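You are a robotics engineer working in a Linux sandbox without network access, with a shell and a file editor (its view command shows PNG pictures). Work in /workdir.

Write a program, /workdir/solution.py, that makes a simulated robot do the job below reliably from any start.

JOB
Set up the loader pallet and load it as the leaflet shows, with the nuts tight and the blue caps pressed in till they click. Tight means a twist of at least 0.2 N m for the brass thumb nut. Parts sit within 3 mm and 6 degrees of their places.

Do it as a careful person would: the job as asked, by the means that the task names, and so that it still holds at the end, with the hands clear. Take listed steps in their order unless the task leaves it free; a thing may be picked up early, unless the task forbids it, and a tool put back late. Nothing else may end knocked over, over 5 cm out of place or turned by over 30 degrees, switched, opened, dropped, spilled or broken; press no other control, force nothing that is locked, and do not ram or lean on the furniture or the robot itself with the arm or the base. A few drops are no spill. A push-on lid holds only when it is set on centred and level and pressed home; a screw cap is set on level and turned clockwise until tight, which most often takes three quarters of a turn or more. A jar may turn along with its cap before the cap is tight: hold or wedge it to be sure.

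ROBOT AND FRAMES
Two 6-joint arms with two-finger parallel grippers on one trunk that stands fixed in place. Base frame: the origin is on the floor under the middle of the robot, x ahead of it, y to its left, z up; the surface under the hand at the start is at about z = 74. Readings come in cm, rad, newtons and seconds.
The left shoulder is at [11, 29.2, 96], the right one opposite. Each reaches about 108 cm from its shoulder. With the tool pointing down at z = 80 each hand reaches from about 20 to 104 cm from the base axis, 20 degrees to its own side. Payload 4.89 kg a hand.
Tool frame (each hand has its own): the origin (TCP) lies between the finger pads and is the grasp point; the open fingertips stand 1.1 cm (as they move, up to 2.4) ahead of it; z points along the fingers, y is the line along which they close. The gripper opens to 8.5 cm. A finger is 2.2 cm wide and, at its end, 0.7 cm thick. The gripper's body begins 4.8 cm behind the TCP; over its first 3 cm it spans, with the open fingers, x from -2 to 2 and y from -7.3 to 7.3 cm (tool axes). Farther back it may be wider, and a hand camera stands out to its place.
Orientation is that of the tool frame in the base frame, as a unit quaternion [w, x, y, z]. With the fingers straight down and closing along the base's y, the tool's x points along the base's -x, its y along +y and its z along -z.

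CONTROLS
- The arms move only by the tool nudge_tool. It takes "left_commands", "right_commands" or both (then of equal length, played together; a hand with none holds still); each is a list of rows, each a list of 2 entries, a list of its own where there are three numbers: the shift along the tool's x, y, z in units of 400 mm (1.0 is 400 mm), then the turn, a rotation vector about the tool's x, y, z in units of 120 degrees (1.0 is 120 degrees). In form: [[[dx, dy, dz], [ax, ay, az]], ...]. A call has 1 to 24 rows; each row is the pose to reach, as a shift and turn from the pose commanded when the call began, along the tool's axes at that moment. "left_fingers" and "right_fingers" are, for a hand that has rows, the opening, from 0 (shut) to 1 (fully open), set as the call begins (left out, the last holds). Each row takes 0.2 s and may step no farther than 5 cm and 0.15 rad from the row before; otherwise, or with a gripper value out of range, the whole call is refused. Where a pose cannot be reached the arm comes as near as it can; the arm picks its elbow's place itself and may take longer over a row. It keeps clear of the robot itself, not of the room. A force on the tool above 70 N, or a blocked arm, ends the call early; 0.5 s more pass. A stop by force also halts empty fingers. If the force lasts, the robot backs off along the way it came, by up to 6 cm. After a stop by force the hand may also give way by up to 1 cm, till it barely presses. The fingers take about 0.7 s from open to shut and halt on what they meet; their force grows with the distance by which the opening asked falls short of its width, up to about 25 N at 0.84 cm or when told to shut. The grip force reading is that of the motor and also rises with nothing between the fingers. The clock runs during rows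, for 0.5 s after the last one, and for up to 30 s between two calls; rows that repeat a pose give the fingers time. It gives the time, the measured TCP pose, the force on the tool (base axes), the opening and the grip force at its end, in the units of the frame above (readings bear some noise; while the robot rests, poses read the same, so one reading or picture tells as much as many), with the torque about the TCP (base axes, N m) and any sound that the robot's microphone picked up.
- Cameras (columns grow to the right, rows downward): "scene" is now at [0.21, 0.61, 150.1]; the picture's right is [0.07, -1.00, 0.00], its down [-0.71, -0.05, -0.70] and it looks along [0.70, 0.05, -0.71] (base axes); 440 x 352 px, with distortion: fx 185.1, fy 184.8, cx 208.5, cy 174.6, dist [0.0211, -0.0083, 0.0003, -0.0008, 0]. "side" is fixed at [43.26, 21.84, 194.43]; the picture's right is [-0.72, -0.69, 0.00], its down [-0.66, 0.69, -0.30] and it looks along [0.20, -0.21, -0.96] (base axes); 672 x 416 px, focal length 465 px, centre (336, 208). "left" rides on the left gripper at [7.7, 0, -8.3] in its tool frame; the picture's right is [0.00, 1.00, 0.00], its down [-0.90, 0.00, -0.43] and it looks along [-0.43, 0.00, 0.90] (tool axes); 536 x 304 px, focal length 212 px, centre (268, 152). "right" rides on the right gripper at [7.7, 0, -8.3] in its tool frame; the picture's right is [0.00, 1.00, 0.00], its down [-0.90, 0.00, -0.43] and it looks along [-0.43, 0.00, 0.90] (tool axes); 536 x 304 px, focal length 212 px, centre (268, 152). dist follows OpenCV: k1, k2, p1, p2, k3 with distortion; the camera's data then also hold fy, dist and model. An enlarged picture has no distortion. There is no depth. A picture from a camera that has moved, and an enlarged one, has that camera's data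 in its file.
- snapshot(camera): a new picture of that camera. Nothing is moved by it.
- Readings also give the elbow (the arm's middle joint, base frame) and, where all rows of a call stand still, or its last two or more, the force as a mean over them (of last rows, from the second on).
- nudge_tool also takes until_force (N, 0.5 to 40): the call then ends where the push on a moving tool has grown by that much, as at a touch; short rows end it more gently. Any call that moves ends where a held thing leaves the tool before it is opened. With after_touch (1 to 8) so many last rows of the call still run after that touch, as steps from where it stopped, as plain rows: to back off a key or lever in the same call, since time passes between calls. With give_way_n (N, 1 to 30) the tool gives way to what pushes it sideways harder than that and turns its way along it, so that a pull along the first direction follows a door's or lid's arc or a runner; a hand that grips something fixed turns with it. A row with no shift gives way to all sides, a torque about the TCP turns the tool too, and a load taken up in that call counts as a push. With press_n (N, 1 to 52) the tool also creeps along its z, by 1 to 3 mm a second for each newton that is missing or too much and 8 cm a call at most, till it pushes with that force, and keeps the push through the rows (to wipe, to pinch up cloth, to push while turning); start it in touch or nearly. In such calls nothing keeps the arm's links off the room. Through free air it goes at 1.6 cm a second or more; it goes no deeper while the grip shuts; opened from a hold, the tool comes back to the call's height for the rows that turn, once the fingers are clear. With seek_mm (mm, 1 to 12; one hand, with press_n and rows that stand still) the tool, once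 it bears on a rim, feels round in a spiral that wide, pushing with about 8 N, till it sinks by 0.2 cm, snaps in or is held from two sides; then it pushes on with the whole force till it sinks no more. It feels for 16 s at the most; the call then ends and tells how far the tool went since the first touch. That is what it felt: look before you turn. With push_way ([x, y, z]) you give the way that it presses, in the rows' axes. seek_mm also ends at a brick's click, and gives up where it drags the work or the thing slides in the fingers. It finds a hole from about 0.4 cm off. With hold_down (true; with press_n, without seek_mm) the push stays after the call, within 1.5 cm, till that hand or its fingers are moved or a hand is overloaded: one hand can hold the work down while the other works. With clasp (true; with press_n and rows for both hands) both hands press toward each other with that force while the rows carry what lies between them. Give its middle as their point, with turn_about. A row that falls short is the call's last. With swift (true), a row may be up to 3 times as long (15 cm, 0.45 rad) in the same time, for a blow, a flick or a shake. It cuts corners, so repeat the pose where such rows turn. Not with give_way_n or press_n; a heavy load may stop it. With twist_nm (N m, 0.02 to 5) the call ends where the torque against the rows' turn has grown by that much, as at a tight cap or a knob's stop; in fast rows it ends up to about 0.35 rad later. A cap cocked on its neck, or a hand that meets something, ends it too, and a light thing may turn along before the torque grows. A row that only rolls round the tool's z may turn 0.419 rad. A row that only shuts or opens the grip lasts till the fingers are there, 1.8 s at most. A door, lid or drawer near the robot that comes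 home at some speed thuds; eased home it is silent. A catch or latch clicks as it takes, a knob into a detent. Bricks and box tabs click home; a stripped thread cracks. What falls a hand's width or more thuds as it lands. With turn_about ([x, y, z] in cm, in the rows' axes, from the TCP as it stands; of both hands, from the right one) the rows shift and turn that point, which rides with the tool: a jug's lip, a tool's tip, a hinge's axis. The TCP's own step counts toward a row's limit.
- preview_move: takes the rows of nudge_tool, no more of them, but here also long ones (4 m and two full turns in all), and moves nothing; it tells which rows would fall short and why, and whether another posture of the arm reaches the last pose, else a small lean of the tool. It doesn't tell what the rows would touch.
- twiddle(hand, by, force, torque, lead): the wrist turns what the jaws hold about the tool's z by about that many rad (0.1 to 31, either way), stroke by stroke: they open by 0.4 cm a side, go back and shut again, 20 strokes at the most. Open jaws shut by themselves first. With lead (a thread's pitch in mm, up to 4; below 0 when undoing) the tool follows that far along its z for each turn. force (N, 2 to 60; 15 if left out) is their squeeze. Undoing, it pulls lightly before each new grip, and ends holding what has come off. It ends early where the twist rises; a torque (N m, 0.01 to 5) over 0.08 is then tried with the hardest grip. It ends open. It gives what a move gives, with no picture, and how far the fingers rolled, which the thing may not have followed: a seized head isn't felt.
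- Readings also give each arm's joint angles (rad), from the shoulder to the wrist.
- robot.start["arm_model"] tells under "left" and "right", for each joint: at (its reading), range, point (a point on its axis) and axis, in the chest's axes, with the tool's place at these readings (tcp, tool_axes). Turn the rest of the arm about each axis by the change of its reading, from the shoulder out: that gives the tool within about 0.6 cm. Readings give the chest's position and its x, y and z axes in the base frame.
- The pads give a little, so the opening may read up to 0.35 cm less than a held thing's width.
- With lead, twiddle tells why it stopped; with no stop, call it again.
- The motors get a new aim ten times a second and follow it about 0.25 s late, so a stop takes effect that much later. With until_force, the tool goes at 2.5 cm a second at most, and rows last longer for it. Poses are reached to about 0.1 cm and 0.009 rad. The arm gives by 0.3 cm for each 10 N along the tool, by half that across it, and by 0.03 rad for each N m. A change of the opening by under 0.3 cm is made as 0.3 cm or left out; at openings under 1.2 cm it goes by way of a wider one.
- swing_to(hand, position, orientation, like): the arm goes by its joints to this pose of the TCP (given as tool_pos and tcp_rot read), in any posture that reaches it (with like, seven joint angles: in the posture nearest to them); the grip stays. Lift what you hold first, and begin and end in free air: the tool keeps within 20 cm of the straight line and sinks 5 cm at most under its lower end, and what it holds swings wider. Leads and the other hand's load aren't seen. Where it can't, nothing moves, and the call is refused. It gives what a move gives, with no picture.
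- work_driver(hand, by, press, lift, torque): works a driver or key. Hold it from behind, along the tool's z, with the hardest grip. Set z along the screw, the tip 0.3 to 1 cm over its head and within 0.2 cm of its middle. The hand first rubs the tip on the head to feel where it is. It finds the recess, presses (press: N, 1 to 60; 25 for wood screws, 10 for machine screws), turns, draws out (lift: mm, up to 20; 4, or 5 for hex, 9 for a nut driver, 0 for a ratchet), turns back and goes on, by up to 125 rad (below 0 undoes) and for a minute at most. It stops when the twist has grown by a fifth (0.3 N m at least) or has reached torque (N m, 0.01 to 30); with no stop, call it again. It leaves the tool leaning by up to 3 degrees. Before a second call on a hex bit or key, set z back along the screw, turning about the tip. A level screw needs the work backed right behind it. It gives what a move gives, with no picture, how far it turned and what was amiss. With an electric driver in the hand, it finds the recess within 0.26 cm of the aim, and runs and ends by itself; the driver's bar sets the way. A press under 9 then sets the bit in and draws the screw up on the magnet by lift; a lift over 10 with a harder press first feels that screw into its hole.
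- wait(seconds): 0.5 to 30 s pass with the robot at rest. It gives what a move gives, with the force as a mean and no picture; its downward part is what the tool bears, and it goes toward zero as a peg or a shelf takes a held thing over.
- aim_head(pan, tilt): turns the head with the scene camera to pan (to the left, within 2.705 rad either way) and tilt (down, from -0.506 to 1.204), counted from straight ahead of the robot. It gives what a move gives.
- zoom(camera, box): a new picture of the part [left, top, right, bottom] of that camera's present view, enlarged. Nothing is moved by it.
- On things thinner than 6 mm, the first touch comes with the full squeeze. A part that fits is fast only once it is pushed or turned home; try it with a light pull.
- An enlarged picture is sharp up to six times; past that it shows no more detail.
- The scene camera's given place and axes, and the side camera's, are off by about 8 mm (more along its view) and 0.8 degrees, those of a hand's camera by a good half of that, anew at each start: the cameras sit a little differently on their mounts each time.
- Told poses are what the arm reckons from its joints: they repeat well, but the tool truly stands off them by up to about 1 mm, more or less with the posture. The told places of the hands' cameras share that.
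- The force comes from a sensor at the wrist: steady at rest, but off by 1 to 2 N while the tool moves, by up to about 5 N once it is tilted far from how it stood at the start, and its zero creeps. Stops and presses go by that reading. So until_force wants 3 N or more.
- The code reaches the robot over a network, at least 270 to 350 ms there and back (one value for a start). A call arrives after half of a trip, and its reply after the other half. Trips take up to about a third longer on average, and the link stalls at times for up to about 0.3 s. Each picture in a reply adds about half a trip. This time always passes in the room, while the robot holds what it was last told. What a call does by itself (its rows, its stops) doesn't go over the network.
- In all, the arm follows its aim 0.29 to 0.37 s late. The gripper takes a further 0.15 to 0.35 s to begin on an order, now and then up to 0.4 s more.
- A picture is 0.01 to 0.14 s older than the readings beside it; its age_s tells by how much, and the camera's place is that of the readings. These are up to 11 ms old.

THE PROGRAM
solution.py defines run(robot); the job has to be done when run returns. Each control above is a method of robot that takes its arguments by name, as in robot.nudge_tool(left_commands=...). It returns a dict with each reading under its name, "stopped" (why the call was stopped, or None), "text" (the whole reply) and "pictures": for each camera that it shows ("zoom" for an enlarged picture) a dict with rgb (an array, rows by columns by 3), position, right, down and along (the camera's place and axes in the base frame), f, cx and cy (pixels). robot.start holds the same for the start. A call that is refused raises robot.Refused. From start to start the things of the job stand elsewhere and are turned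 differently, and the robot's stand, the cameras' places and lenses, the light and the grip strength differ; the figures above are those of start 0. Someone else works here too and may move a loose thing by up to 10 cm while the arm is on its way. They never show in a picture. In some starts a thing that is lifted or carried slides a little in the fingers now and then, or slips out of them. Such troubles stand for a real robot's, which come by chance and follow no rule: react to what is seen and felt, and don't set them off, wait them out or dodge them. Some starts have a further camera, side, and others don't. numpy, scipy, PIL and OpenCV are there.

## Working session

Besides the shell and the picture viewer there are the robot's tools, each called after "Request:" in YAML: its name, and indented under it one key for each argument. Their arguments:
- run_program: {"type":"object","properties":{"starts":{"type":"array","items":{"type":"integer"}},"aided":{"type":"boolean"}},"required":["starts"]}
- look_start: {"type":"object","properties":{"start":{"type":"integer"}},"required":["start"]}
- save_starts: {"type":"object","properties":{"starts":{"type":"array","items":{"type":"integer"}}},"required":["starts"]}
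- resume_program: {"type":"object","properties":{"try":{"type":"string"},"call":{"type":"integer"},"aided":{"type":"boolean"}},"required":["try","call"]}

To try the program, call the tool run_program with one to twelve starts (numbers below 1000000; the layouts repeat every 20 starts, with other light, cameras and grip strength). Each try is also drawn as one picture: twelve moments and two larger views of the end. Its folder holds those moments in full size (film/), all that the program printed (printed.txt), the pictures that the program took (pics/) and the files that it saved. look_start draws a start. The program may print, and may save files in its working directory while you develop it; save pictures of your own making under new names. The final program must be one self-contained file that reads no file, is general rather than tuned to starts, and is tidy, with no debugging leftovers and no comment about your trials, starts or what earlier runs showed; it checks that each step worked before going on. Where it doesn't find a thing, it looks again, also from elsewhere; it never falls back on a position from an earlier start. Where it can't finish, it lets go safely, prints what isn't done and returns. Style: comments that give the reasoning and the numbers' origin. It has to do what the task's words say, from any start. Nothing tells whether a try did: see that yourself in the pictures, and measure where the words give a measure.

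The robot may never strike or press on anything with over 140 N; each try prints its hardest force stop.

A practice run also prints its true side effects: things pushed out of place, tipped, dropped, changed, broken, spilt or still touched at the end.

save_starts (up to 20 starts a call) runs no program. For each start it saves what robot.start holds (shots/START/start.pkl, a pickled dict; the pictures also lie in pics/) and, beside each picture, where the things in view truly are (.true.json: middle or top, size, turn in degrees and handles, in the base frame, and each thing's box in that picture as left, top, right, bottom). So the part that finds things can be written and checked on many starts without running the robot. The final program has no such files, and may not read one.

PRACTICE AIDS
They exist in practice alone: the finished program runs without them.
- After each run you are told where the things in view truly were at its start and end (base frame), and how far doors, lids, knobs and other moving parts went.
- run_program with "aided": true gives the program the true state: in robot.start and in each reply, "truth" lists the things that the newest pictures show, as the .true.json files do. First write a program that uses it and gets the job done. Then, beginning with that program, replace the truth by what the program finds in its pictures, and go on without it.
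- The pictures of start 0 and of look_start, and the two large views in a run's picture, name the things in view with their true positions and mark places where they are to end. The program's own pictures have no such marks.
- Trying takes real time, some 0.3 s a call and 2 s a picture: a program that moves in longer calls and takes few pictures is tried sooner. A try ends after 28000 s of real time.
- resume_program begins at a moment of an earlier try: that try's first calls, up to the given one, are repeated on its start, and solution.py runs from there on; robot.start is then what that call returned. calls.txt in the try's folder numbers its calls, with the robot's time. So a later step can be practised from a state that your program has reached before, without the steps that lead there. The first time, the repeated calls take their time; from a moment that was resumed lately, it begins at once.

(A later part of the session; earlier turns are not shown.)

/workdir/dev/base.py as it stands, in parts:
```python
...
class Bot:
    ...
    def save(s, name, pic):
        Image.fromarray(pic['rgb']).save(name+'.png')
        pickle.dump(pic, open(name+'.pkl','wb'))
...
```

```bash
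cd /workdir && cat src/d_scene.py src/e_finding.py
```

```text
# ------------------------------------------------------------------- scene

WORK_AREA = (-63, 63, -29, 37)          # the table top within reach, in the pallet's frame
REST_HIGH = 1.4                         # the wooden rests that the plates come on
UNSEEN, BARE, WOOD, OTHER = range(4)    # what a spot of the table looks like


class Thing:
    def __init__(self, kind, pose, placed=False, quality=0.0):
        self.kind, self.shape, self.pose, self.placed = kind, SHAPES[kind], pose, placed
        self.quality = quality    # of the view that gave the pose
        self.failures = 0

    @property
    def points(self):
        return apply(self.pose, self.shape.skin)

    @property
    def middle(self):
        return spot(self.pose, self.shape.middle)

    def mask(self, view, margin=0.0):
        """The part of the picture that the thing takes up, widened by margin (cm)."""
        margin *= view.detail(self.middle)
        if self.kind != 'plate':
            return view.mask([self.points], margin)
        loops = [view.project(apply(self.pose, at_height(loop, PLATE_THICK))) for loop in PLATE_BODY.loops[:4]]
        return view.painted(loops, margin)

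    def collides(self, other):
        """Whether the two would have to share room."""
        if length(self.middle - other.middle) > self.shape.radius + other.shape.radius + 4:
            return False
        small, large = sorted((self, other), key=lambda thing: thing.shape.radius)
        if small.kind == large.kind:
            return length(small.middle - large.middle) < (2.5 if small.kind == 'plate' else 1.6 * small.shape.radius)
        inside = apply(invert(large.pose), small.points)
        if large.kind == 'plate':
            return large.shape.contains(inside).mean() > 0.2
        return np.mean((length(inside[:, :2]) < large.shape.radius) & (inside[:, 2] > large.shape.low[2] - 0.1)) > 0.4


def tints(colours):
    """Warmth (red over blue) and greenness, as logarithms: the same at any exposure."""
    r, g, b = np.moveaxis(np.log(colours + 6.0), -1, 0)
    return np.stack([r - b, g - (r + b) / 2], -1)


def find_pallet(view):
    """The dark plate with the ring on its right, anywhere that both arms can work; or None."""
    ground, z = Ground((25, -60), (125, 60), 0.4), TABLE_Z + PALLET_THICK
    slab = SHAPES['pallet'].solids[0]
    field = ground.field(view, z, 0.5, np.ones(view.image.shape[:2], np.float32))
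    scores, yaws = ground.match_turning(field, slab.rim, slab.rim_directions, span(0.72, 0.04) - np.pi / 2)
    for cell in ground.peaks(scores, 0.45, 2):
        pose = frame((*ground.points[cell], z), yaws[cell] * UP)
        inner, outer = (np.median(sample(view.image, view.project(apply(pose, at_height(slab.rim * k, 0)))))
                        for k in (0.7, 1.25))
        if inner < 0.7 * outer:    # the leaflet has much the same outline, but is white
            return refine([view], SHAPES['pallet'], pose, [1, 1, FIXED, FIXED, FIXED, 0.05], 0.8)
    return None


def locate(kind, views, guess, half, step, turn):
    """The leaflet or the bin, by its silhouette, within half (cm) and turn (rad) of a guess."""
    def silhouette(view):
        if kind == 'leaflet':   # without its printed lines
            return view.repainted(ndimage.grey_closing(view.image.min(2), 7))
        tint = tints(view.image) - np.median(tints(view.image), (0, 1))
        return view.repainted(200.0 * ndimage.binary_closing(np.all(tint > (0.6, 0.1), -1), iterations=3))

    shape, poses = SHAPES[kind], shifts(guess, half, step, span(turn, step / 20))
    shares = [view.score(shape, guess)[1] for view in views]
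    views = [(silhouette(view), share) for view, share in zip(views, shares) if share > 0.1]
    if not views:
        return guess
    best = poses[sum(share * view.ratings(shape, poses, step) for view, share in views).argmax()]
    return refine([view for view, _ in views], shape, best, [1, 1, FIXED, FIXED, FIXED, 0.05], step)


def find_furniture(view, pallet):
    """The leaflet stands behind the pallet, and the yellow bin to the left of that."""
    return [Thing(kind, locate(kind, [view], pallet @ frame((x, y, -PALLET_THICK)), 20, 1.0, 0.25), True)
            for kind, x, y in (('leaflet', 0, 22), ('bin', -45, 28))]


def calibrate(arm, views, guess):
    """Finds how the arm's camera sits, and the pallet with it, from views all round the pallet.

    The camera's error turns with the hand while the pallet stays, which tells them apart.
    Gives the pallet's pose and how well the views agree with it.
    """
    shape = SHAPES['pallet']

    def ratings(view, poses):
        return view.ratings(SHAPES['outline'], poses, 0.3) + view.ratings(SHAPES['fittings'], poses, 0.3)

    def relatives(x):
        return [invert(view.tool @ varied(CAMERA_MOUNT, x[:6])) @ varied(pallet, x[6:]) for view in views]

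    # The view that shows most of the pallet fixes its yaw.
    arm.mount = CAMERA_MOUNT
    widest = max(views, key=lambda view: view.score(SHAPES['outline'], guess)[1])
    tried = np.concatenate([shifts(raised(guess, z), 4.2, 0.3, span(0.09, 0.015)) for z in (-0.8, 0, 0.8)])
    pallet = refine([widest], shape, tried[ratings(widest, tried).argmax()], [1, 1, 1, FIXED, FIXED, 0.03], 0.5)
    pallet[2, 3] = guess[2, 3]

    # The errors are wider than the edges are apart, so a coarse vote comes next: each view rates
    # the shifts of the pallet, and a shift of the camera is such a shift, turned with the hand.
    half, step = np.array([3.6, 3.6, 2.4]), np.array([0.3, 0.3, 0.4])
    axes = [span(*pair) for pair in zip(half, step)]
    choices = lattice(*[span(1.5, 0.25)] * 2, span(2, 0.4), *[span(2.1, 0.3)] * 2)
    votes = -0.05 * (choices[:, :3] ** 2).sum(1)
    for view in views:
        rated = ratings(view, frame(lattice(*axes)) @ pallet).reshape([len(axis) for axis in axes])
        apparent = at_height(choices[:, 3:], 0) - choices[:, :3] @ view.tool[:3, :3].T
        votes += ndimage.map_coordinates(rated, ((apparent + half) / step).T, order=1)
    x = np.insert(choices[votes.argmax()], [3, 3, 3, 5, 5, 5, 5], 0)
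    for reach in (0.6, 0.3, 0.3, 0.15):
        x = fit(views, shape, relatives, [0.6, 0.6, 0.8, 0.01, 0.01, 0.01, 3, 3, 0.1, FIXED, FIXED, 0.05], reach, x)
    arm.mount, pallet = varied(CAMERA_MOUNT, x[:6]), varied(pallet, x[6:])
    return pallet, np.mean([view.score(shape, pallet)[0] for view in views])


class Bench:
    """What is known to stand on the table."""

    def __init__(self, pallet, furniture):
        self.pallet, self.furniture, self.things = Thing('pallet', pallet, True), furniture, []
        corners = apply(pallet, at_height(rectangle(*WORK_AREA), 0))[:, :2]
        self.ground = Ground(corners.min(0), corners.max(0), 0.4)
        self.surface = np.full(self.ground.points.shape[:2], UNSEEN)

    def at(self, x, y, z):
        return spot(self.pallet.pose, (x, y, z))

    def over_pallet(self, points, margin=0.0):
        inside = (points[..., :2] - self.pallet.pose[:2, 3]) @ self.pallet.pose[:2, :2]
        return np.all((inside > self.pallet.shape.low[:2] - margin) & (inside < self.pallet.shape.high[:2] + margin), -1)

    def level(self, points):
        """The height that a part stands on at these places."""
        return TABLE_Z + PALLET_THICK * self.over_pallet(points)

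    def loose(self, kind=None):
        return [thing for thing in self.things if not thing.placed and kind in (None, thing.kind)]

    def obstacles(self, without=()):
        things = [thing for thing in [self.pallet, *self.furniture, *self.things] if thing not in without]
        wood = self.ground.at(TABLE_Z + REST_HIGH)[self.surface == WOOD]
        return np.vstack([wood] + [thing.points for thing in things])

    def ceiling(self):
        """A height that clears every part, also a hub or blank that has not been seen yet."""
        return max([TABLE_Z + 7.3] + [thing.points[:, 2].max() for thing in self.things]) + 1.7
# ----------------------------------------------------------- finding parts

# The circles (height, radius) by which an upright round part is first noticed.
CIRCLES = {'hub': [(3.4, 3.3), (7.25, 1.6), (7.25, 1.05)],
           'cap': [(1.5, 1.48), (2.9, 0.69)],
           'nut': [(1.5, 1.36), (1.5, 0.46)],
           'spacer': [(1.5, 1.0), (1.5, 0.47)]}
# Bounds on warmth, greenness and brightness, as logarithms against the table's.
# Brass that glares is nearly white, so there the size has to decide.
COLOURS = {'hub': [(-0.2, 0.35), (-0.1, 0.1), (-0.25, 9)],
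           'blank': [(-0.1, 0.4), (-0.1, 0.1), (-9, -0.25)],
           'cap': [(-9, -0.35), (-9, 9), (-9, 9)],
           'nut': [(0.0, 9), (-0.01, 9), (-9, 9)],
           'spacer': [(-0.2, 0.32), (-0.08, 0.08), (-0.5, 9)],
           'marker': [(0.55, 9), (0.1, 9), (-9, 9)],
           'plate': [(-0.2, 0.5), (-0.1, 0.1), (-0.3, 9)]}
# The least agreement of a part's edges; chance matches stay some 0.1 below.
SURE = {'hub': 0.5, 'blank': 0.5, 'cap': 0.45, 'nut': 0.65, 'spacer': 0.58, 'marker': 0.45, 'plate': 0.68}
LEVEL = [0.5, 0.5, FIXED, FIXED, FIXED, 0.15]    # spreads of a part that stands upright
FREE = [0.7, 0.7, 0.7, 0.12, 0.12, 0.12]         # and of one that may lie anyhow


def settle(views, kind, pose, reach=0.4):
    """Fits a part that stands on the table or the pallet.  The plates may lie askew."""
    return refine(views, SHAPES[kind], pose, FREE if kind == 'plate' else LEVEL, reach)


class Survey:
    """One hand-camera view, laid out on the table, and what it tells about the bench."""

    STEEPEST = 0.85   # beyond this slant the parts hide one another too much

    def __init__(self, view, bench):
        self.view, self.bench = view, bench
        blocking = [apply(view.tool, lattice(*box.T)) for box in view.fingers]
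        blocking += [thing.points for thing in bench.furniture]
        self.usable = ~view.mask(blocking, view.focal / 50)
        if view.arm.held:
            self.usable &= ~view.arm.load.mask(view, 0.4)
        self.pixel = (view.eye[2] - TABLE_Z) / view.focal
        cells = bench.ground.at(TABLE_Z)
        self.cells = view.within(self.usable, cells) & (view.slant(cells) < self.STEEPEST)
        bare = cells[self.cells & ~bench.over_pallet(cells, 2) & view.within(self.uncovered(), cells)]
        # Each picture has its own exposure and cast, so colours count against the table's.
        self.table = np.median(sample(view.image, view.project(bare)), 0) if len(bare) > 60 else None

    def uncovered(self, without=(), margin=0.0, kinds=SHAPES):
        """The usable part of the picture that no known thing takes up."""
        things = [thing for thing in self.bench.things if thing not in without and thing.kind in kinds]
        fittings = [apply(self.bench.pallet.pose @ solid.pose, solid.skin()) for solid in PALLET_FITTINGS]
        return self.usable & ~np.any([self.view.mask(fittings, 0)] + [t.mask(self.view, margin) for t in things], 0)

    def ground(self, step):
        seen = self.bench.ground.points[self.cells]
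        return Ground(seen.min(0) - 2, seen.max(0) + 2, step)

    def contrast(self, colours):
        """Warmth, greenness and brightness against the table's."""
        brightness = np.log((colours.mean(-1, keepdims=True) + 6) / (self.table.mean() + 6))
        return np.concatenate([tints(colours) - tints(self.table), brightness], -1)

    def has_colour(self, kind, colours):
        low, high = np.transpose(COLOURS[kind])
        return np.all((colours > low) & (colours < high), -1)

    def looks_like(self, kind, pose):
        shape = SHAPES[kind]
        points = apply(pose, shape.skin[shape.skin[:, 2] > 0.45 * np.percentile(shape.skin[:, 2], 80)])
        colours = sample(self.view.image, self.view.project(points[self.view.within(self.usable, points)]))
        return len(colours) > 5 and self.has_colour(kind, np.median(self.contrast(colours), 0))

    def plates(self):
        ground, z = self.ground(0.3), TABLE_Z + REST_HIGH
        field = ground.field(self.view, z + PLATE_THICK, 0.4, self.usable)
        scores, yaws = ground.match_turning(field, PLATE_BODY.rim, PLATE_BODY.rim_directions, np.arange(0, np.pi, 0.06))
        for cell in ground.peaks(scores, 0.33, 5)[:3]:
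            flat = frame((*ground.points[cell], z), yaws[cell] * UP)
            tilts = [flat @ frame(turn=(0, tilt, 0)) for tilt in (0, -0.13, 0.13)]
            fits = [settle([self.view], 'plate', pose, 1.3) for pose in tilts]
            yield 'plate', max(fits, key=lambda pose: self.view.score(SHAPES['plate'], pose))

    def round_parts(self):
        ground = self.ground(float(np.clip(self.pixel, 0.08, 0.15)))
        level = self.bench.level(ground.points)
        fields = {z: ground.field(self.view, level + z, 0.1, self.usable) for z in (1.5, 2.9, 3.4, 7.25)}
        for kind, circles in CIRCLES.items():
            each = np.array([ground.match(fields[z], ring_of(r, 48), ring_of(1, 48)) for z, r in circles])
            for cell in ground.peaks(each.mean(0) * (each.min(0) > 0.25), 0.55, 1.0)[:12]:
                pose = frame((*ground.points[cell], level[cell]))
                yield 'blank' if kind == 'hub' and self.looks_like('blank', pose) else kind, pose

    def markers(self):
        """The marker shows no full circle, so it is sought round each yellow patch."""
        ground, shape = self.ground(0.3), SHAPES['marker']
        yellow = self.has_colour('marker', self.contrast(ground.picture(self.view, TABLE_Z + 3)[0]))
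        yellow &= self.view.within(self.uncovered(margin=0.2, kinds=['nut']), ground.at(TABLE_Z + 3))
        labels, count = ndimage.label(yellow)
        for points in (ground.points[labels == n + 1] for n in range(count)):
            if 3 < len(points) * ground.step ** 2 < 45:
                middle = points.mean(0)
                pose = frame((*middle, self.bench.level(middle)))
                tries = [self.view.search(shape, shifts(pose @ spin(yaw), 1.2, 0.2), 0.25) for yaw in np.arange(0, np.pi, 0.2)]
                yield 'marker', max(tries, key=lambda found: found[1])[0]

    def quality(self, thing, share):
        return self.view.detail(thing.middle) * np.cos(self.view.slant(thing.middle)) ** 2 * share ** 2

    def in_plain_sight(self, thing, without=()):
        """Whether most of the thing lies in the picture, with nothing known in front of it."""
        taller = thing.points[:, 2].max() - 0.3
        lower = [other for other in self.bench.things if other.points[:, 2].max() < taller]
        clear = self.view.within(self.uncovered([thing, *without, *lower]), thing.points)
        return clear.mean() > 0.7 and self.view.slant(thing.middle) < self.STEEPEST

    def enter(self, kind, pose):
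        """Checks a candidate and enters it on the bench; gives the thing that it is, or None."""
        view, things = self.view, self.bench.things
        thing = Thing(kind, pose)
        rivals = [other for other in things if other.collides(thing)]
        if any(other.placed for other in rivals) or not self.looks_like(kind, pose):
            return None
        if kind != 'plate' and not self.in_plain_sight(thing, [other for other in rivals if other.shape.radius < 1.5 * thing.shape.radius]):
            return None
        thing.pose = settle([view], kind, pose)
        score, share = view.score(thing.shape, thing.pose)
        thing.quality = self.quality(thing, share)
        if score < SURE[kind] or share < 0.6:
            return None
        for other in rivals:
            better = score > view.score(other.shape, other.pose)[0] + 0.1
            if other.kind == kind:
                moved = better and cKDTree(other.points).query(thing.points)[0].max() > 0.8
                if moved or thing.quality > other.quality:
                    other.pose, other.quality = thing.pose, thing.quality
                return other
            if not better:
                return None
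        things[:] = [other for other in things if other not in rivals] + [thing]
        return thing

    def update(self):
        """Brings the bench up to date; gives the loose things that this view confirms."""
        if self.table is None:
            return []
        seen = [self.enter(*found) for finder in (self.plates, self.round_parts, self.markers) for found in finder()]
        for thing in self.bench.loose():
            if thing not in seen and self.in_plain_sight(thing):
                pose = settle([self.view], thing.kind, thing.pose)
                if self.view.score(thing.shape, pose)[0] < 0.7 * SURE[thing.kind] or not self.looks_like(thing.kind, pose):
                    self.bench.things.remove(thing)
        self.map_surface()
        return [thing for thing in seen if thing]

    def map_surface(self):
        ground, z = self.bench.ground, TABLE_Z + REST_HIGH / 2
        warmth, green, brightness = np.moveaxis(self.contrast(ground.picture(self.view, z)[0]), -1, 0)
        # Shadows are soft and keep the table's tint; a part's edge is a step.
        step = ndimage.morphological_gradient(brightness, 3)
        bare = (np.abs(warmth) < 0.13) & (np.abs(brightness) < 0.6) & (step < 0.2)
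        wood = (warmth > 0.35) & (green < 0.12)
        cells = ndimage.binary_erosion(self.view.within(self.uncovered(margin=0.2), ground.at(z)), np.ones((3, 3)))
        cells &= (self.view.slant(ground.at(z)) < 0.65) & ~self.bench.over_pallet(ground.points, 0.8)
        self.bench.surface[cells] = np.select([bare, wood], [BARE, WOOD], OTHER)[cells]
```

```bash
cd /workdir && cat src/f_planning.py src/g_job.py
```

```text
# ---------------------------------------------------------------- planning

# The width between the pads, and how low the fingertips go over the part's underside.
GRIPS = {'spacer': (2.0, 0.3), 'nut': (2.7, 0.45), 'cap': (1.4, 1.55), 'hub': (3.2, 4.5), 'blank': (3.3, 4.6),
         'marker': (0.4, 3.4), 'plate': (1.2, 0.7)}
# A leaning tool reaches farther and gets by the leaflet; upright is best.
TILTS = np.radians([0, 11, -11, 22, -22, 34, -34, 45, -45])
STEEPEST_AT_SITE = {'nut': 0.0, 'cap': 0.4, 'plate': 0.4}
FIRST_STROKE = 3.2    # the turn that a nut gets on its stud before it is let go
LEAST_GAP = 0.2


class Site:
    """A place on the pallet.  The part slides in by depth; the mark is what to aim by."""

    def __init__(self, kind, pose, depth, mark):
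        self.kind, self.pose, self.depth, self.mark = kind, pose, depth, mark
        self.thing, self.failures = None, 0


def lay_out(pallet):
    """All sites, in the leaflet's order."""
    def at(x, y, z=0.0):
        return pallet @ frame((x, y, z))

    top = SPACER_HIGH + PLATE_THICK
    rows = {y: Thing('plate', at(0, y, SPACER_HIGH)) for y in (ROW_Y, -ROW_Y)}
    return ([Site('spacer', at(x, y), STUD_HIGH, Thing('stud', at(x, y))) for x, y in STUDS]
            + [Site('plate', row.pose, STUD_HIGH - SPACER_HIGH, Thing('pallet', pallet)) for row in rows.values()]
            + [Site('nut', at(x, y, top), STUD_HIGH - top, Thing('stud tip', at(x, y))) for x, y in STUDS]
            + [Site('hub', at(x, ROW_Y), top, rows[ROW_Y]) for x in POCKETS_X]
            + [Site('cap', at(x, ROW_Y, HUB_HIGH - CAP_PLUG), CAP_PLUG, Thing('hub', at(x, ROW_Y))) for x in POCKETS_X]
            + [Site('blank', at(x, -ROW_Y), top, rows[-ROW_Y]) for x in POCKETS_X]
            + [Site('marker', at(RING_X, 0), RING_HIGH, Thing('socket', at(RING_X, 0)))])


def ideal_hold(kind, tilt):
    """The part's pose in the tool frame.  The pads' lowest corner keeps its height at any tilt."""
    width, floor = GRIPS[kind]
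    tip = (0.7 * np.sin(tilt), 0, floor + PAD_HALF * abs(np.sin(tilt)))
    tool = frame(tip) @ lean(tilt) @ frame((0, 0, -fingertip(width)))
    if kind == 'plate':
        # By a post, closing toward the plate's middle: its weight can't twist it in the pads then.
        tool = frame((*POST, 0)) @ spin(np.arctan2(POST[1], POST[0]) + np.pi / 2) @ tool
    return invert(tool)


def symmetries(kind):
    return spin(np.arange(0, 2 * np.pi - 0.01, np.pi if kind in ('plate', 'marker') else np.pi / 12))


class Stance:
    """How a hand takes a part or puts it down: the part's pose as it is held, and the fingers' opening."""

    def __init__(self, cost=np.inf, arm=None, pose=None, hold=None, opening=None, target=None):
        self.cost, self.arm, self.pose, self.hold, self.opening, self.target = cost, arm, pose, hold, opening, target

    def __bool__(self):
        return bool(np.isfinite(self.cost))

    @property
    def tool(self):
        return self.pose @ invert(self.hold)


def cheapest(stances):
    return min(stances, key=lambda stance: stance.cost, default=Stance())


class Planner:
    def __init__(self, bench, arms):
        self.bench, self.arms = bench, arms

    def hemmed_in(self, thing, without, start):
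        """Whether loose things are in the way of a part that moves straight up or down."""
        others = [other.points for other in self.bench.loose() if other not in without]
        column = np.vstack([thing.points + height * UP for height in np.arange(start, 7, 0.6)])
        return bool(others) and cKDTree(np.vstack(others)).query(column, distance_upper_bound=0.33)[0].min() < 1

    def stance(self, arm, hold, target, without=()):
        """The best way for a hand with this hold to be at a thing or a site."""
        kind, at_site = target.kind, isinstance(target, Site)
        width, without = GRIPS[kind][0], [target, *without]
        poses = target.pose @ symmetries(kind)
        tools = poses @ invert(hold)
        spare, rolls, _, _ = arm.posture(tools)
        usable = arm.reaches(tools) & arm.reaches(raised(tools, target.depth + 1 if at_site else 2))
        if not usable.any() or self.hemmed_in(Thing(kind, target.pose), without, 0 if at_site else 0.9):
            return Stance()
        points = self.bench.obstacles(without)
        points = points[length(points[:, :2] - target.pose[:2, 3]) < 40]
        closed = np.minimum(*(arm.clearance(raised(tools[usable], h), width, points) for h in (0, 3)))
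        # The camera should see the place, and the wrist shouldn't turn for nothing.
        eyes = (raised(tools[usable], 7) @ CAMERA_MOUNT)[:, None, :3, 3]
        aim = spot(target.pose, (0, 0, SHAPES[kind].high[2] + (target.depth if at_site else 0)))
        sight = cKDTree(points).query(aim + np.linspace(0.15, 1, 15)[:, None] * (eyes - aim))[0].min(1)
        costs = 0.6 * np.maximum(1.5 - sight, 0) + 0.03 * np.abs(rolls - arm.posture(arm.aim)[1])[usable]
        costs += 0.1 * np.maximum(1 - spare[usable], 0) + 0.01 * max(0, -arm.side * target.pose[1, 3])
        stances = []
        for play in (0.9, 0.5):
            opening = max(width + 2 * play, 1.6)
            gaps = np.minimum(closed, arm.clearance(tools[usable], opening, points))
            if at_site and kind == 'nut':
                # The hand spins all the way round there, clockwise, which lowers the last joint's angle.
                gaps = np.where(rolls[usable] > FIRST_STROKE - ROLL_LIMIT + 0.1, gaps.min(), -1)
            total = np.where(gaps > LEAST_GAP, costs + 2 * np.maximum(0.9 - gaps, 0) + (0.9 - play), np.inf)
            stances.append(Stance(total.min(), arm, poses[usable][total.argmin()], hold, opening, target))
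        return cheapest(stances)

    def stances(self, targets, tilt, without=()):
        """For a tilt, all the ways in which a hand can be at one of the targets, best first."""
        found = []
        for target, arm in itertools.product(targets, self.arms):
            if not isinstance(target, Site) or abs(tilt) <= STEEPEST_AT_SITE.get(target.kind, 1):
                found.append(self.stance(arm, ideal_hold(target.kind, tilt), target, without))
                found[-1].cost += abs(tilt) + 0.3 * target.failures
        return sorted(filter(None, found), key=lambda stance: stance.cost)

    def first(self, targets, without=()):
        """A way to be at one of the targets with the least tilt."""
        return next((found[0] for found in (self.stances(targets, tilt, without) for tilt in TILTS) if found), Stance())

    def direct(self, things, sites):
        """The best pair of stances by which one hand brings one of the things to one of the sites."""
        best, best_cost = None, np.inf
        for tilt in TILTS:
            if best_cost < 2 * abs(tilt) + 0.2 or abs(tilt) > STEEPEST_AT_SITE.get(sites[0].kind, 1):
                break
            for take in self.stances(things, tilt):
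                if take.cost + abs(tilt) < best_cost:
                    put = cheapest(self.stance(take.arm, take.hold, site, [take.target]) for site in sites)
                    cost = take.cost + put.cost + abs(tilt) + (0.3 * put.target.failures if put else 0)
                    if cost < best_cost:
                        best, best_cost = (take, put), cost
        return best

    def free_spot(self, thing, stances, near):
        """Where to set a thing down so that the hands of all these stances can get at it; or None.

        Small parts want bare table.  A plate may also lie on the pallet or a rest, as at the start.
        """
        bench, ground, kind = self.bench, self.bench.ground, thing.kind
        on_pallet = bench.over_pallet(ground.points, 1.6)
        surface = ndimage.median_filter(bench.surface, 3)
        taken = (surface != BARE) | on_pallet
        heights = np.select([bench.over_pallet(ground.points), surface == WOOD], [PALLET_THICK, REST_HIGH], 0)
        if kind == 'plate':
            taken &= ~on_pallet & ~ndimage.binary_dilation(surface == WOOD, iterations=4)
        # The thing's old place counts as taken, as something may lie beneath it.
        fittings = bench.pallet.points[bench.pallet.points[:, 2] > bench.pallet.pose[2, 3] + 0.3]
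        taken[ground.cells(np.vstack([fittings] + [t.points for t in [thing, *bench.things, *bench.furniture]]))] = True
        room = ndimage.distance_transform_edt(np.pad(~taken, 1))[1:-1, 1:-1] * ground.step

        places = at_height(ground.points[::3, ::3][room[::3, ::3] > 3], TABLE_Z)
        yaws = np.arange(0, np.pi - 0.01, np.pi / 18) if kind in ('plate', 'marker') else [0.0]
        poses = (frame(places)[:, None] @ spin(np.array(yaws))).reshape(-1, 4, 4)
        outline = PLATE_BODY.loops[0] if kind == 'plate' else ring_of(thing.shape.radius, 8)
        cells = ground.cells(apply(poses, at_height(along_loop(outline, 1.5)[0], 0)))
        gaps, levels = room[cells].min(1), heights[cells].max(1)
        poses[:, 2, 3] += levels
        merits = np.minimum(gaps, 5) - 0.04 * length(poses[:, :2, 3] - near[:2]) - 2 * heights[cells].std(1)
        for index in np.argsort(-merits)[gaps[np.argsort(-merits)] > 1.0][:1500]:
            spot_thing = Thing(kind, poses[index])
            if all(self.stance(s.arm, s.hold, spot_thing, [thing]).cost < 1.5 for s in stances):
                return spot_thing
        return None

    def culprit(self, targets):
        """A way to take the loose thing that is most in the way of one of the targets."""
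        for target in targets:
            others = [other for other in self.bench.loose() if other is not target]
            if self.first([target], others):
                tree = cKDTree(Thing(target.kind, target.pose).points)
                for other in sorted(others, key=lambda other: tree.query(other.points)[0].min())[:3]:
                    take = self.first([other])
                    if take:
                        return take
        return Stance()
# --------------------------------------------------------------------- job

class Job:
    def __init__(self, robot):
        self.robot = robot
        self.arms = [Arm(robot, 'left'), Arm(robot, 'right')]
        self.bench = None

    # ---- getting about

    def parking(self, arm):
        return frame((42, 56 * arm.side, 108)) @ DOWN

    def park(self, arm):
        if length(arm.aim[:3, 3] - self.parking(arm)[:3, 3]) > 1:
            self.travel(arm, self.parking(arm))

    def aloft(self, arm, pose, opening, extra=0.0):
        """The pose, raised till the fingers and their load clear all parts."""
        lowest = apply(pose, np.vstack([lattice(*box.T) for box in hand_boxes(opening)]))[:, 2].min()
        if arm.held:
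            lowest = min(lowest, apply(pose @ arm.hold, arm.held.shape.skin)[:, 2].min())
        return arm.drawn_in(raised(pose, max(0, self.bench.ceiling() + extra - lowest)))

    def travel(self, arm, goal, opening=None):
        """Up, across and down to a pose; round the front of the leaflet and the bin if need be."""
        for other in self.arms:
            if other is not arm and length(goal[:3, 3] - self.parking(arm)[:3, 3]) > 1:
                self.park(other)
        width = max(arm.opening, opening or 0)
        furniture = np.vstack([thing.points for thing in self.bench.furniture])

        def gaps(poses):
            gap = arm.clearance(poses, width, furniture, 1.5)
            if arm.held:
                box = [(arm.held.shape.low, arm.held.shape.high)]
                gap = np.minimum(gap, box_clearance(poses @ arm.hold, box, furniture, 1.5))
            return gap

        ends = [self.aloft(arm, pose, width) for pose in (arm.aim, goal)]
        wanted = min(2.0, gaps(np.array(ends)).min() - 0.1)
        front = -self.bench.pallet.pose[:3, 1]
        detours = lattice([0, 8, 18], [0, 8, 18], [0, 8, 20])
        best, best_gap = None, -np.inf
        for out, back, extra in sorted(detours, key=lambda d: d[0] + d[1] + 2 * d[2]):
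            vias = [self.aloft(arm, frame(away * front) @ end, width, extra) for away, end in zip((out, back), ends)]
            across = arm.drawn_in(np.concatenate([straight(ends[0], vias[0])[:None if out + extra else 0],
                                                  arm.sweep(*vias),
                                                  straight(vias[1], ends[1])[:None if back + extra else 0]]))
            gap = gaps(across).min() if np.all(np.abs(arm.posture(across)[1]) < ROLL_LIMIT + 0.1) else -9
            if gap > best_gap:
                best, best_gap = across, gap
            if gap >= wanted:
                break
        if best_gap < min(wanted, 0.3):
            raise Trouble(f'no free way for the {arm.name} arm')
        # The arm lags 0.3 s, so each corner is held for a row lest it be cut.
        rise = [*straight(arm.aim, ends[0], 3.5), ends[0]] if ends[0][2, 3] > arm.aim[2, 3] + 0.2 else []
        fall = [ends[1], *straight(ends[1], goal, 3.0)] if ends[1][2, 3] > goal[2, 3] + 0.2 else []
        if not arm.follow(np.array([*rise, *best, *fall]), opening):
            arm.glide(goal)

    # ---- looking

    def viewpoint(self, arm, target, distance, roll=None, slant=0.0):
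        """A pose from which the arm's camera sees the target, and its cost.

        The target lies 0.24 rad above the line of sight, amid the part of the
        picture that the fingers leave free.
        """
        yaws, tilts = lattice(span(np.pi, np.pi / 12)[1:], np.radians([-22, -11, 0, 11, 22, 34])).T
        poses = spin(yaws) @ lean(tilts)
        poses[:, :3, 3] = target - spot(poses @ CAMERA_MOUNT, distance * unit(np.array([0, -0.24, 1])))
        poses = poses[arm.reaches(poses) & (poses[:, 2, 3] > self.bench.ceiling() + 2.5)]
        if not len(poses):
            return None, np.inf
        furniture = np.vstack([thing.points for thing in self.bench.furniture])
        spare, rolls, _, _ = arm.posture(poses)
        slants = np.arccos(unit((poses @ CAMERA_MOUNT)[:, :3, 3] - target)[:, 2])
        turning = 0.1 * np.abs(rolls - arm.posture(arm.aim)[1]) if roll is None else np.abs(rolls - roll)
        costs = np.abs(slants - slant) + turning + 0.1 * np.maximum(2 - spare, 0)
        costs[arm.clearance(poses, FULL_OPENING, furniture, 2.0) < 2.4] = np.inf
        return poses[costs.argmin()], costs.min()

    def nearer_arm(self, point):
        return self.arms[0 if point[1] > 0 else 1]

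    def find_bench(self):
        """Clears the head camera's view, and finds the pallet and the furniture in it."""
        for arm in self.arms:
            # The hands start above everything on the table.
            high = raised(arm.aim, max(0, 108 - arm.aim[2, 3]))
            arm.follow(np.concatenate([straight(arm.aim, high), arm.sweep(high, self.parking(arm))]), FULL_OPENING)
        width, height = self.robot.start['pictures']['scene']['rgb'].shape[1::-1]
        for pan, tilt, zoom in ((0, 0.76, 1.6), (0.2, 0.85, 1.3), (-0.2, 0.7, 1.3)):
            self.robot.aim_head(pan=pan, tilt=tilt)
            box = np.outer([1 - 1 / zoom, 1 + 1 / zoom], [width / 2, height / 2]).ravel().astype(int).tolist()
            view = View(self.robot.zoom(camera='scene', box=box)['pictures']['zoom'])
            pallet = find_pallet(view)
            if pallet is not None:
                self.bench = Bench(pallet, find_furniture(view, pallet))
                return
        raise Trouble('the pallet is not to be seen')

    def calibration_views(self, arm):
        end = self.bench.at(-arm.side * STUD_X + 1, 0, 2)
        views = []
        for roll, slant in ((0, 0.5), (1.2, 0.0), (2.6, 0.4), (-1.0, 0.2), (-2.4, 0.0)):
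            pose, cost = self.viewpoint(arm, end, 23, roll, slant)
            if np.isfinite(cost):
                self.travel(arm, pose, FULL_OPENING)
                views += [arm.view(end, 2)] + ([arm.view()] if abs(roll) > 2 or not roll else [])
        middle = self.bench.at(arm.side * 3, 0, 2)
        pose, cost = self.viewpoint(arm, middle, 26)
        if np.isfinite(cost):
            self.travel(arm, pose, FULL_OPENING)
            views += [arm.view(middle, 1.3)]
        return views

    def survey_views(self, arm, spots):
        for x, y in spots:
            target = self.bench.at(x, y, 0)
            pose, cost = self.viewpoint(arm, target, 36)
            if np.isfinite(cost):
                self.travel(arm, pose, FULL_OPENING)
                yield arm.view()
                yield arm.view(target, 2)


def run(robot):
    job = Job(robot)
    job.find_bench()
    for arm in job.arms:
        job.calibration_views(arm)
        s = -arm.side
        list(job.survey_views(arm, [(0, 12 * s), (23 * s, 12 * s), (46 * s, 12 * s), (46 * s, -12 * s), (23 * s, -12 * s)]))
```

```bash
cd /workdir && cat dev/mk.sh dev/tail.py dev/lib.py dev/t11.py dev/show.py dev/par.sh dev/t10.py dev/t5.py dev/t7.py; ls runs; df -h /workdir | tail -1
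```

```text
#!/bin/bash
cd /workdir; cat src/[a-z]_*.py > main.py
if [ "$1" = final ]; then cp main.py solution.py; else cat main.py dev/tail.py $1 > solution.py; fi
python3 -m py_compile solution.py


# ======== development hooks ========
import pickle as _pk, sys as _sys, time as _time, traceback as _tb
_n = [0]
_oi = View.__init__
def _vi(self, picture, arm=None):
    _oi(self, picture, arm)
    f = _sys._getframe(1)
    while f.f_code.co_name in ('view', '<listcomp>'): f = f.f_back
    self.tag = '%03d_%s' % (_n[0], f.f_code.co_name); _n[0] += 1
    d = dict(picture); d['png'] = cv2.imencode('.png', d.pop('rgb'))[1]
    if arm: d.update(arm=arm.name, pose=arm.pose, opening=arm.opening, mount=arm.mount, held=arm.held and arm.held.kind, hold=arm.hold)
    _pk.dump(d, open('v%s.pkl' % self.tag, 'wb'))
View.__init__ = _vi
_log = open('moves.txt', 'w')
_os = Arm.send
def _send(self, poses, opening=None, **o):
    r = _os(self, poses, opening, **o)
    f = _sys._getframe(1); names = []
    while f and len(names) < 3 and f.f_code.co_name != 'run': names.append(f.f_code.co_name); f = f.f_back
    _log.write('%.1f %s %s rows %d op %s %s -> %s err %s roll %.2f F %s Mz %.2f w %.2f %s %s\n' % (r['t'], self.name[0], '<'.join(names), len(poses), opening, o or '', np.round(self.pose[:3, 3], 2).tolist(), np.round(self.pose[:3, 3] - poses[-1][:3, 3], 2).tolist(), self.posture(self.pose)[1], self.force.tolist(), self.twist, self.opening, (r['stopped'] or '')[:140], ' | '.join(l[:200] for l in r['text'].split('\n') if not l.startswith(('left', 'right', 't:', 'chest', 'head ', 'stopped')))))
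    _log.flush(); _t[0] = r['t']
    return r
_t = [0]
Arm.send = _send
import pickle,glob,time,json,os,sys
exec(open('/workdir/main.py').read())
from PIL import Image
np.set_printoptions(suppress=True,precision=2,linewidth=220)
class FakeRobot:
    def __init__(s,n): s.start=pickle.load(open(f'/workdir/shots/{n%20}/start.pkl','rb'))
def load(f,arms):
    d=pickle.load(open(f,'rb')); d['rgb']=cv2.imdecode(d['png'],1); arm=None
    if 'arm' in d:
        arm=arms[d['arm']=='right']; arm.pose=d['pose']; arm.opening=d['opening']
    v=View(d,arm); v.d=d; v.tag=os.path.basename(f)[1:-4]; return v
def overlay(v,items,scale=1,rot=True):
    im=cv2.resize(v.image.clip(0,255).astype(np.uint8),None,fx=scale,fy=scale,interpolation=cv2.INTER_CUBIC)
    for k,(kind,pose,*col) in enumerate(items):
        rel=v.relative(pose); p,d,_=v.edges(SHAPES[kind],rel)
        for x,y in (v.pixels(apply(rel,p))*scale).astype(int): im[y,x]=col[0] if col else (0,255,0)
    return np.ascontiguousarray(im[::-1,::-1] if rot and v.arm else im)
def mont(ims,cols,out='/tmp/a.png',labels=None):
    H=max(i.shape[0] for i in ims); W=max(i.shape[1] for i in ims); m=np.zeros((H*((len(ims)-1)//cols+1),W*cols,3),np.uint8)
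    for k,i in enumerate(ims):
        y,x=k//cols*H,k%cols*W; m[y:y+i.shape[0],x:x+i.shape[1]]=i
        if labels: cv2.putText(m,str(labels[k]),(x+3,y+12),0,0.42,(255,0,255))
    Image.fromarray(m).save(out)
def truth(s): return json.load(open(f'/workdir/shots/{s%20}/pics/000_scene.true.json'))['things']
KIND={'cast blank':'blank','finished hub':'hub','pocket plate':'plate','brass thumb nut':'nut','yellow lot marker':'marker','plate spacer':'spacer'}
def dataset(d):
    s=int(d.split('start')[1].strip('/')); r=FakeRobot(s); A=[Arm(r,'left'),Arm(r,'right')]
    vs=[load(f,A) for f in sorted(glob.glob(f'/workdir/runs/{d}/v*.pkl'))]
    c=pickle.load(open(f'/workdir/runs/{d}/cal.pk','rb'))
    for a,(m,P) in zip(A,c): a.mount=m; a.pallet=P
    return s,A,vs
SETS='012_start0 013_start1 013_start2 013_start5 013_start6 013_start7 013_start8 013_start9 013_start11 013_start12 013_start13 012_start15 013_start16 013_start19'.split()
def mapimg(B,T=(),scale=1.6):
    im=np.array([(40,40,40),(150,160,170),(200,140,60),(200,60,60)],np.uint8)[B.surface]
    im=cv2.resize(im,None,fx=scale,fy=scale,interpolation=cv2.INTER_NEAREST)
    C=dict(plate=(255,255,255),spacer=(0,255,255),nut=(255,255,0),cap=(0,0,255),hub=(0,255,0),blank=(255,0,255),marker=(255,128,0))
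    for t in [B.pallet]+B.furniture+B.things:
        for x,y in ((t.points[:,:2]-B.ground.low)/B.ground.step*scale).astype(int):
            if 0<=y<im.shape[0] and 0<=x<im.shape[1]: im[y,x]=C.get(t.kind,(0,0,0))
    return np.ascontiguousarray(im.transpose(1,0,2)[::-1,::-1])
def bench_of(d):
    s=int(d.split('start')[1].strip('/')); r=FakeRobot(s); A=[Arm(r,'left'),Arm(r,'right')]
    c=pickle.load(open(f'/workdir/runs/{d}/cal.pk','rb'))
    B=Bench(c[0][1],[Thing(k,p,True) for k,p in pickle.load(open(f'/workdir/runs/{d}/furn.pk','rb'))])
    M,B.surface=pickle.load(open(f'/workdir/runs/{d}/map.pk','rb')); B.things=[Thing(k,p,False,q) for k,p,q in M]
    return s,A,B
from lib import *
for d in sys.argv[1:]:
    s,A,B=bench_of(d); P=Planner(B,A); S=lay_out(B.pallet.pose); out=[]; t0=time.time()
    for k,c,t in [(KIND[t['name']],np.array(t['centre']),t) for t in truth(s)]:
        if k=='spacer' and min(length(x.middle-c) for x in B.things if x.kind==k)>1: B.things.append(Thing(k,frame((*c[:2],74))))
    def tl(st): return int(round(np.degrees(np.arcsin(invert(st.hold)[:2,2]@(invert(st.hold)[:3,:3]@[-1,0,0])[:2]/max(1e-6,length(invert(st.hold)[:2,0])))))) 
    for it in range(40):
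        op=[x for x in S if not x.thing]
        if not op: break
        sites=[x for x in op if x.kind==op[0].kind]; things=B.loose(op[0].kind)
        if not things: out.append('MISSING'); break
        pl=P.direct(things,sites)
        if pl:
            a,b=pl; t=a.target; t.pose=b.pose; t.placed=True; b.target.thing=t
            out.append(f'{t.kind[:2]}{a.arm.name[0]}{tl(a) or ""}'+(f'({a.cost:.1f},{b.cost:.1f})' if a.cost+b.cost>1 else '')); continue
        take=P.first(things); put=P.first(sites,[take.target]) if take else Stance()
        if take and put: sp=P.free_spot(take.target,[take,put],put.pose[:3,3]); w='RELAY'
        else:
            take=P.culprit(sites if take else things); w='ASIDE'
            if not take: out.append('STUCK'); break
            sp=P.free_spot(take.target,[take],take.pose[:3,3])
        if sp is None: out.append(w+' NOSPOT'); break
        out.append(f'{w}[{take.target.kind}{take.arm.name[0]}{tl(take) or ""}]'); take.target.pose=sp.pose
        if take.target.kind=='plate': Image.fromarray(mapimg(B)).save(f'/tmp/aside{s}.png')
    print(s,round(time.time()-t0),' '.join(out),flush=True)
from lib import *
d=sys.argv[1]; pat=sys.argv[2]; cols=int(sys.argv[3]) if len(sys.argv)>3 else 4
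s=int(d.split('start')[1].strip('/')); r=FakeRobot(s); A=[Arm(r,'left'),Arm(r,'right')]
import re
vs=[load(f,A) for f in sorted(glob.glob(f'/workdir/runs/{d}/v*.pkl')) if re.search(pat,os.path.basename(f))]
mont([overlay(v,[]) for v in vs],cols,labels=[v.tag for v in vs])
#!/bin/bash
# par.sh script : run on all data sets, two processes
S=$(python3 -c "from lib import *; print(' '.join(SETS))"); P=$1; set -- $S
export OMP_NUM_THREADS=1 OPENBLAS_NUM_THREADS=1
python3 $P ${@:1:7} > /tmp/o1 2>&1 & python3 $P ${@:8:7} > /tmp/o2 2>&1; wait; cat /tmp/o1 /tmp/o2
from lib import *
for d in sys.argv[1:]:
    s,A,vs=dataset(d); P0=find_pallet(vs[0]); t=time.time(); F=find_furniture(vs[0],P0); P=A[0].pallet; C=frame(P[:3,3]*[1,1,0]-P0[:3,3]*[1,1,0]); o=[]; t1=time.time()
    def f(p): return np.r_[spot(invert(P),p[:3,3])[:2],np.degrees(yaw_of(invert(P)@p))].round(1)
    W=[v for v in vs[1:] if v.focal<250]; it=[]
    for x in F:
        q=locate(x.kind,W,C@x.pose,3.5,0.5,0.1); o+=[x.kind,f(C@x.pose),f(q)]; it.append((x.kind,q,(255,0,0)))
    print(s,*o,round(t1-t,1),round(time.time()-t1,1))
    pickle.dump([(k,p) for k,p,_ in it],open(f'/workdir/runs/{d}/furn.pk','wb'))
    im=vs[2].image.clip(0,255).astype(np.uint8)
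    for k,p,_ in it: m=vs[2].mask([apply(p,SHAPES[k].skin)],0); im[m^ndimage.binary_erosion(m)]=(255,0,0)
    Image.fromarray(im[::-1,::-1][:170]).save(f'/tmp/f{s}.png')
from t4 import *
for d in sys.argv[1:]:
    A,vs,out=cal(d)
    pickle.dump([(a.mount,P) for a,(V,P) in zip(A,out)],open(f'/workdir/runs/{d}/cal.pk','wb'))
from lib import *
from collections import Counter
_e=Survey.enter
def enter(self,kind,pose):
    t=_e(self,kind,pose)
    if t and kind=='plate':
        e=min(length(c-t.middle) for k,c,_ in T if k=='plate'); L.append((e<1.5,*np.round(self.view.score(t.shape,settle([self.view],kind,pose)),2).tolist()))
    return t
Survey.enter=enter
for d in sys.argv[1:]:
    L=[]
    s,A,vs=dataset(d); B=Bench(A[0].pallet,[Thing(k,p,True) for k,p in pickle.load(open(f"/workdir/runs/{d}/furn.pk","rb"))])
    T=[(KIND[t['name']],np.array(t['centre']),t) for t in truth(s)]
    t0=time.time(); n=0
    for v in vs[1:]:
        if 'survey' in v.tag: Survey(v,B).update(); n+=1
    c=Counter(t.kind for t in B.things); print(d,dict(c),'%.1f s/view'%((time.time()-t0)/n))
    out=[]; print('    true',sorted(l[1:] for l in L if l[0])[:5],'false',sorted(l[1:] for l in L if not l[0])[::-1])
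    for k,c,t in T:
        m=[x for x in B.things if x.kind==k]; m=min(m,key=lambda x:length(x.middle-c)) if m else None
        e=length(m.middle-c) if m else 99
        if e>0.25: out.append(f'{k} {c} err {e:.2f}')
        elif 0: out.append(f'{k} dyaw {np.degrees(wrap(2*(yaw_of(m.pose)-np.radians(t["yaw"])))/2):.1f} tilt {np.degrees(tilt_of(m.pose)):.1f}/{t["tilt"]}')
    print('   ','; '.join(out),flush=True)
    Image.fromarray(mapimg(B)).save(f'/tmp/map{s}.png'); pickle.dump(([(t.kind,t.pose,t.quality) for t in B.things],B.surface),open(f'/workdir/runs/{d}/map.pk','wb'))
002_start0
003_start0
004_start3
005_start3
006_start0
006_start14
006_start16
006_start6
007_start3
008_start3
009_start3
010_start3
011_start3
012_start0
012_start15
013_start1
013_start11
013_start12
013_start13
013_start16
013_start19
013_start2
013_start5
013_start6
013_start7
013_start8
013_start9
/dev/vda        252G  2.1G   80G   3% /
```

View /workdir/start0/pics/000_scene.png

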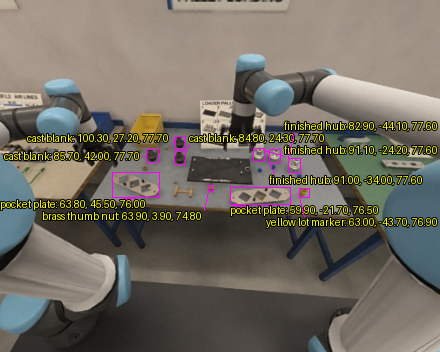

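```bash
cd /workdir && python3 -c "
from PIL import Image
a=Image.open('/tmp/aside0.png');b=Image.open('/tmp/aside7.png');m=Image.new('RGB',(max(a.width,b.width),a.height+b.height));m.paste(a,(0,0));m.paste(b,(0,a.height));m.save('/tmp/a.png');print(m.size)"; cat dev/base2.py | head -40; ls runs/011_start3 runs/010_start3 | head -40; tail -30 runs/011_start3/printed.txt | cut -c1-260
```

```text
(506, 533)

class Arm:
    def __init__(s, b, h):
        s.b, s.h = b, h; s.cmd = b.pose(h)
    def call(s, poses, fingers=None, tag='', **kw):
        p0, R0 = s.cmd
        rows = [[list(map(float, R0.T@(p-p0)/40)), list(map(float, Rot.from_matrix(R0.T@R).as_rotvec()/(2*np.pi/3)))] for p,R in poses]
        a = {s.h+'_commands': rows}
        if fingers is not None: a[s.h+'_fingers'] = float(np.clip(fingers/8.5,0,1))
        r = s.b.last = s.b.r.nudge_tool(**a, **kw)
        s.cmd = poses[-1]
        m = s.b.pose(s.h)
        if r['stopped'] or np.linalg.norm(m[0]-s.cmd[0])>0.3 or 'press_n' in kw: s.cmd = m
        if tag: s.say(tag)
        return r
    def say(s, tag):
        r=s.b.last; h=s.h
        extra=[l for l in r['text'].split('\n') if not l.startswith(('left','right','t:','chest','head'))]
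        print(tag, r['t'], r[h+'_tool_pos'], 'F', r[h+'_force'], 'M', r[h+'_moment'], 'w', r[h+'_width'], r[h+'_grasp_force'], [e[:230] for e in extra])
    def go(s, p, R=None, fingers=None, step=4.5, hold=0, tag='', **kw):
        p=np.array(p,float); p0,R0=s.cmd; R = R0 if R is None else R
        w = Rot.from_matrix(R0.T@R).as_rotvec()
        n = max(1,int(math.ceil(max(np.linalg.norm(p-p0)/step, np.linalg.norm(w)/0.14))))
        poses=[(p0+(p-p0)*k/n, R0@Rot.from_rotvec(w*k/n).as_matrix()) for k in range(1,n+1)]+[(p,R)]*hold
        for i in range(0,len(poses),24):
            r=s.call(poses[i:i+24], fingers, tag if i+24>=len(poses) else '', **kw)
        return r
    def grip(s, w, tag=''):
        return s.call([s.cmd]*3, w, tag)
    def rel(s, d, **kw): return s.go(s.cmd[0]+d, **kw)
def tip(w): return -3.27+np.sqrt(5.715**2-(w/2-0.5)**2)
runs/010_start3:
calls.txt
cap_push.pkl
cap_push.png
film
film.png
pics
printed.txt
solution.py

runs/011_start3:
calls.txt
film
film.png
flag-80.pkl
flag-80.png
flag80.pkl
flag80.png
pics
printed.txt
solution.py
roll 52.5 0.1 None 2.68
roll 49.2 0.13 None 2.64
roll 46.2 0.3 None 2.68
roll 42.7 0.27 None 2.68
roll 39.2 0.27 None 2.72
roll 35.7 0.19 None 2.72
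mv [15.   19.97 -5.23] 0 err [-0.1  -0.15  0.1 ] [-0.09 -0.15  0.11] [0.0, 0.0, 1.0, 0.001]
mv [ 0.09  0.15 -0.11] 0 err [ 0.03  0.07 -0.11] [ 0.03  0.06 -0.11] [0.0, 0.0, 1.0, 0.001]
mv [-0.03 -0.06  0.11] 0 err [0.03 0.07 0.02] [0.03 0.07 0.01] [0.0, 0.0, 1.0, 0.001]
mv [-0.03 -0.07 -5.01] 0 err [-0.01 -0.05  0.02] [ 0.   -0.05 -0.02] [0.0, 0.0, 1.0, 0.001]
mv [-15.   -24.95   5.02] 0 err [-0.02  0.06  0.02] [-0.02  0.07  0.02] [0.0, 0.0, 1.0, 0.001]
mv [ 1.502e+01  2.493e+01 -2.000e-02] 1 err [-0.04  0.03 -0.04] [0.03 0.03 0.01] [0.0, 0.0, 1.0, 0.001]
mv [-0.03 -0.03 -0.01] 1 err [ 0.02 -0.09 -0.01] [ 0.02 -0.09 -0.01] [0.0, 0.0, 1.0, 0.001]
mv [-0.02  0.09  0.01] 1 err [-0.08  0.01 -0.01] [-0.08  0.01 -0.01] [0.0, 0.0, 1.0, 0.001]
mv [ 0.08 -0.01 -4.99] 1 err [0.06 0.04 0.  ] [0.06 0.04 0.02] [0.0, 0.0, 1.0, 0.001]
mv [-15.06 -25.04   4.98] 1 err [-0.01  0.02  0.01] [-0.01  0.02  0.01] [0.0, 0.0, 1.0, 0.001]
mv [ 1.501e+01  2.498e+01 -1.000e-02] 2 err [-0.05 -0.03 -0.02] [-0.06 -0.04 -0.01] [0.0, 0.0, 1.0, 0.001]
mv [0.06 0.04 0.01] 2 err [ 0.06 -0.01 -0.05] [ 0.06 -0.01 -0.05] [0.0, 0.0, 1.0, 0.001]
mv [-0.06  0.01  0.05] 2 err [-0.04 -0.01  0.08] [-0.04 -0.01  0.07] [0.0, 0.0, 1.0, 0.001]
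mv [ 0.04  0.01 -5.07] 2 err [ 0.01  0.   -0.03] [ 0.01  0.   -0.02] [0.0, 0.0, 1.0, 0.001]
mv [-15.01 -25.     5.02] 2 err [ 0.01  0.07 -0.02] [ 0.02  0.07 -0.01] [0.0, 0.0, 1.0, 0.001]
mv [-0.02 -0.07  0.01] 1 err [ 0.01 -0.05  0.01] [ 0.01 -0.05  0.01] [0.0, 0.0, 1.0, 0.001]
mv [ 0.02  0.08 -0.01] 1 err [-0.02 -0.08  0.01] [-0.02 -0.08  0.01] [0.0, 0.0, 1.0, 0.001]
mv [ 0.05  0.11 -0.01] 1 err [ 0.07  0.09 -0.01] [ 0.07  0.08 -0.01] [0.0, 0.0, 1.0, 0.001]
mv [-0.04 -0.05  0.01] 1 err [-0.06 -0.04  0.  ] [-0.06 -0.04  0.  ] [0.0, 0.0, 1.0, 0.001]
mv [0.09 0.07 0.  ] 1 err [0.01 0.06 0.  ] [0.02 0.06 0.  ] [0.0, 0.0, 1.0, 0.001]
mv [ 0.01 -0.03  0.  ] 1 err [-0.02  0.03  0.  ] [-0.02  0.03  0.  ] [0.0, 0.0, 1.0, 0.001]
None
move right [ 62.68 -47.97  93.33] -> [62.71, -48.07, 93.29] None [-0.1, -0.2, 0.2] 8.48 []
move right [ 62.68 -45.43  93.33] -> [62.57, -45.41, 93.33] None [0.7, -1.5, -0.2] 8.48 []
```

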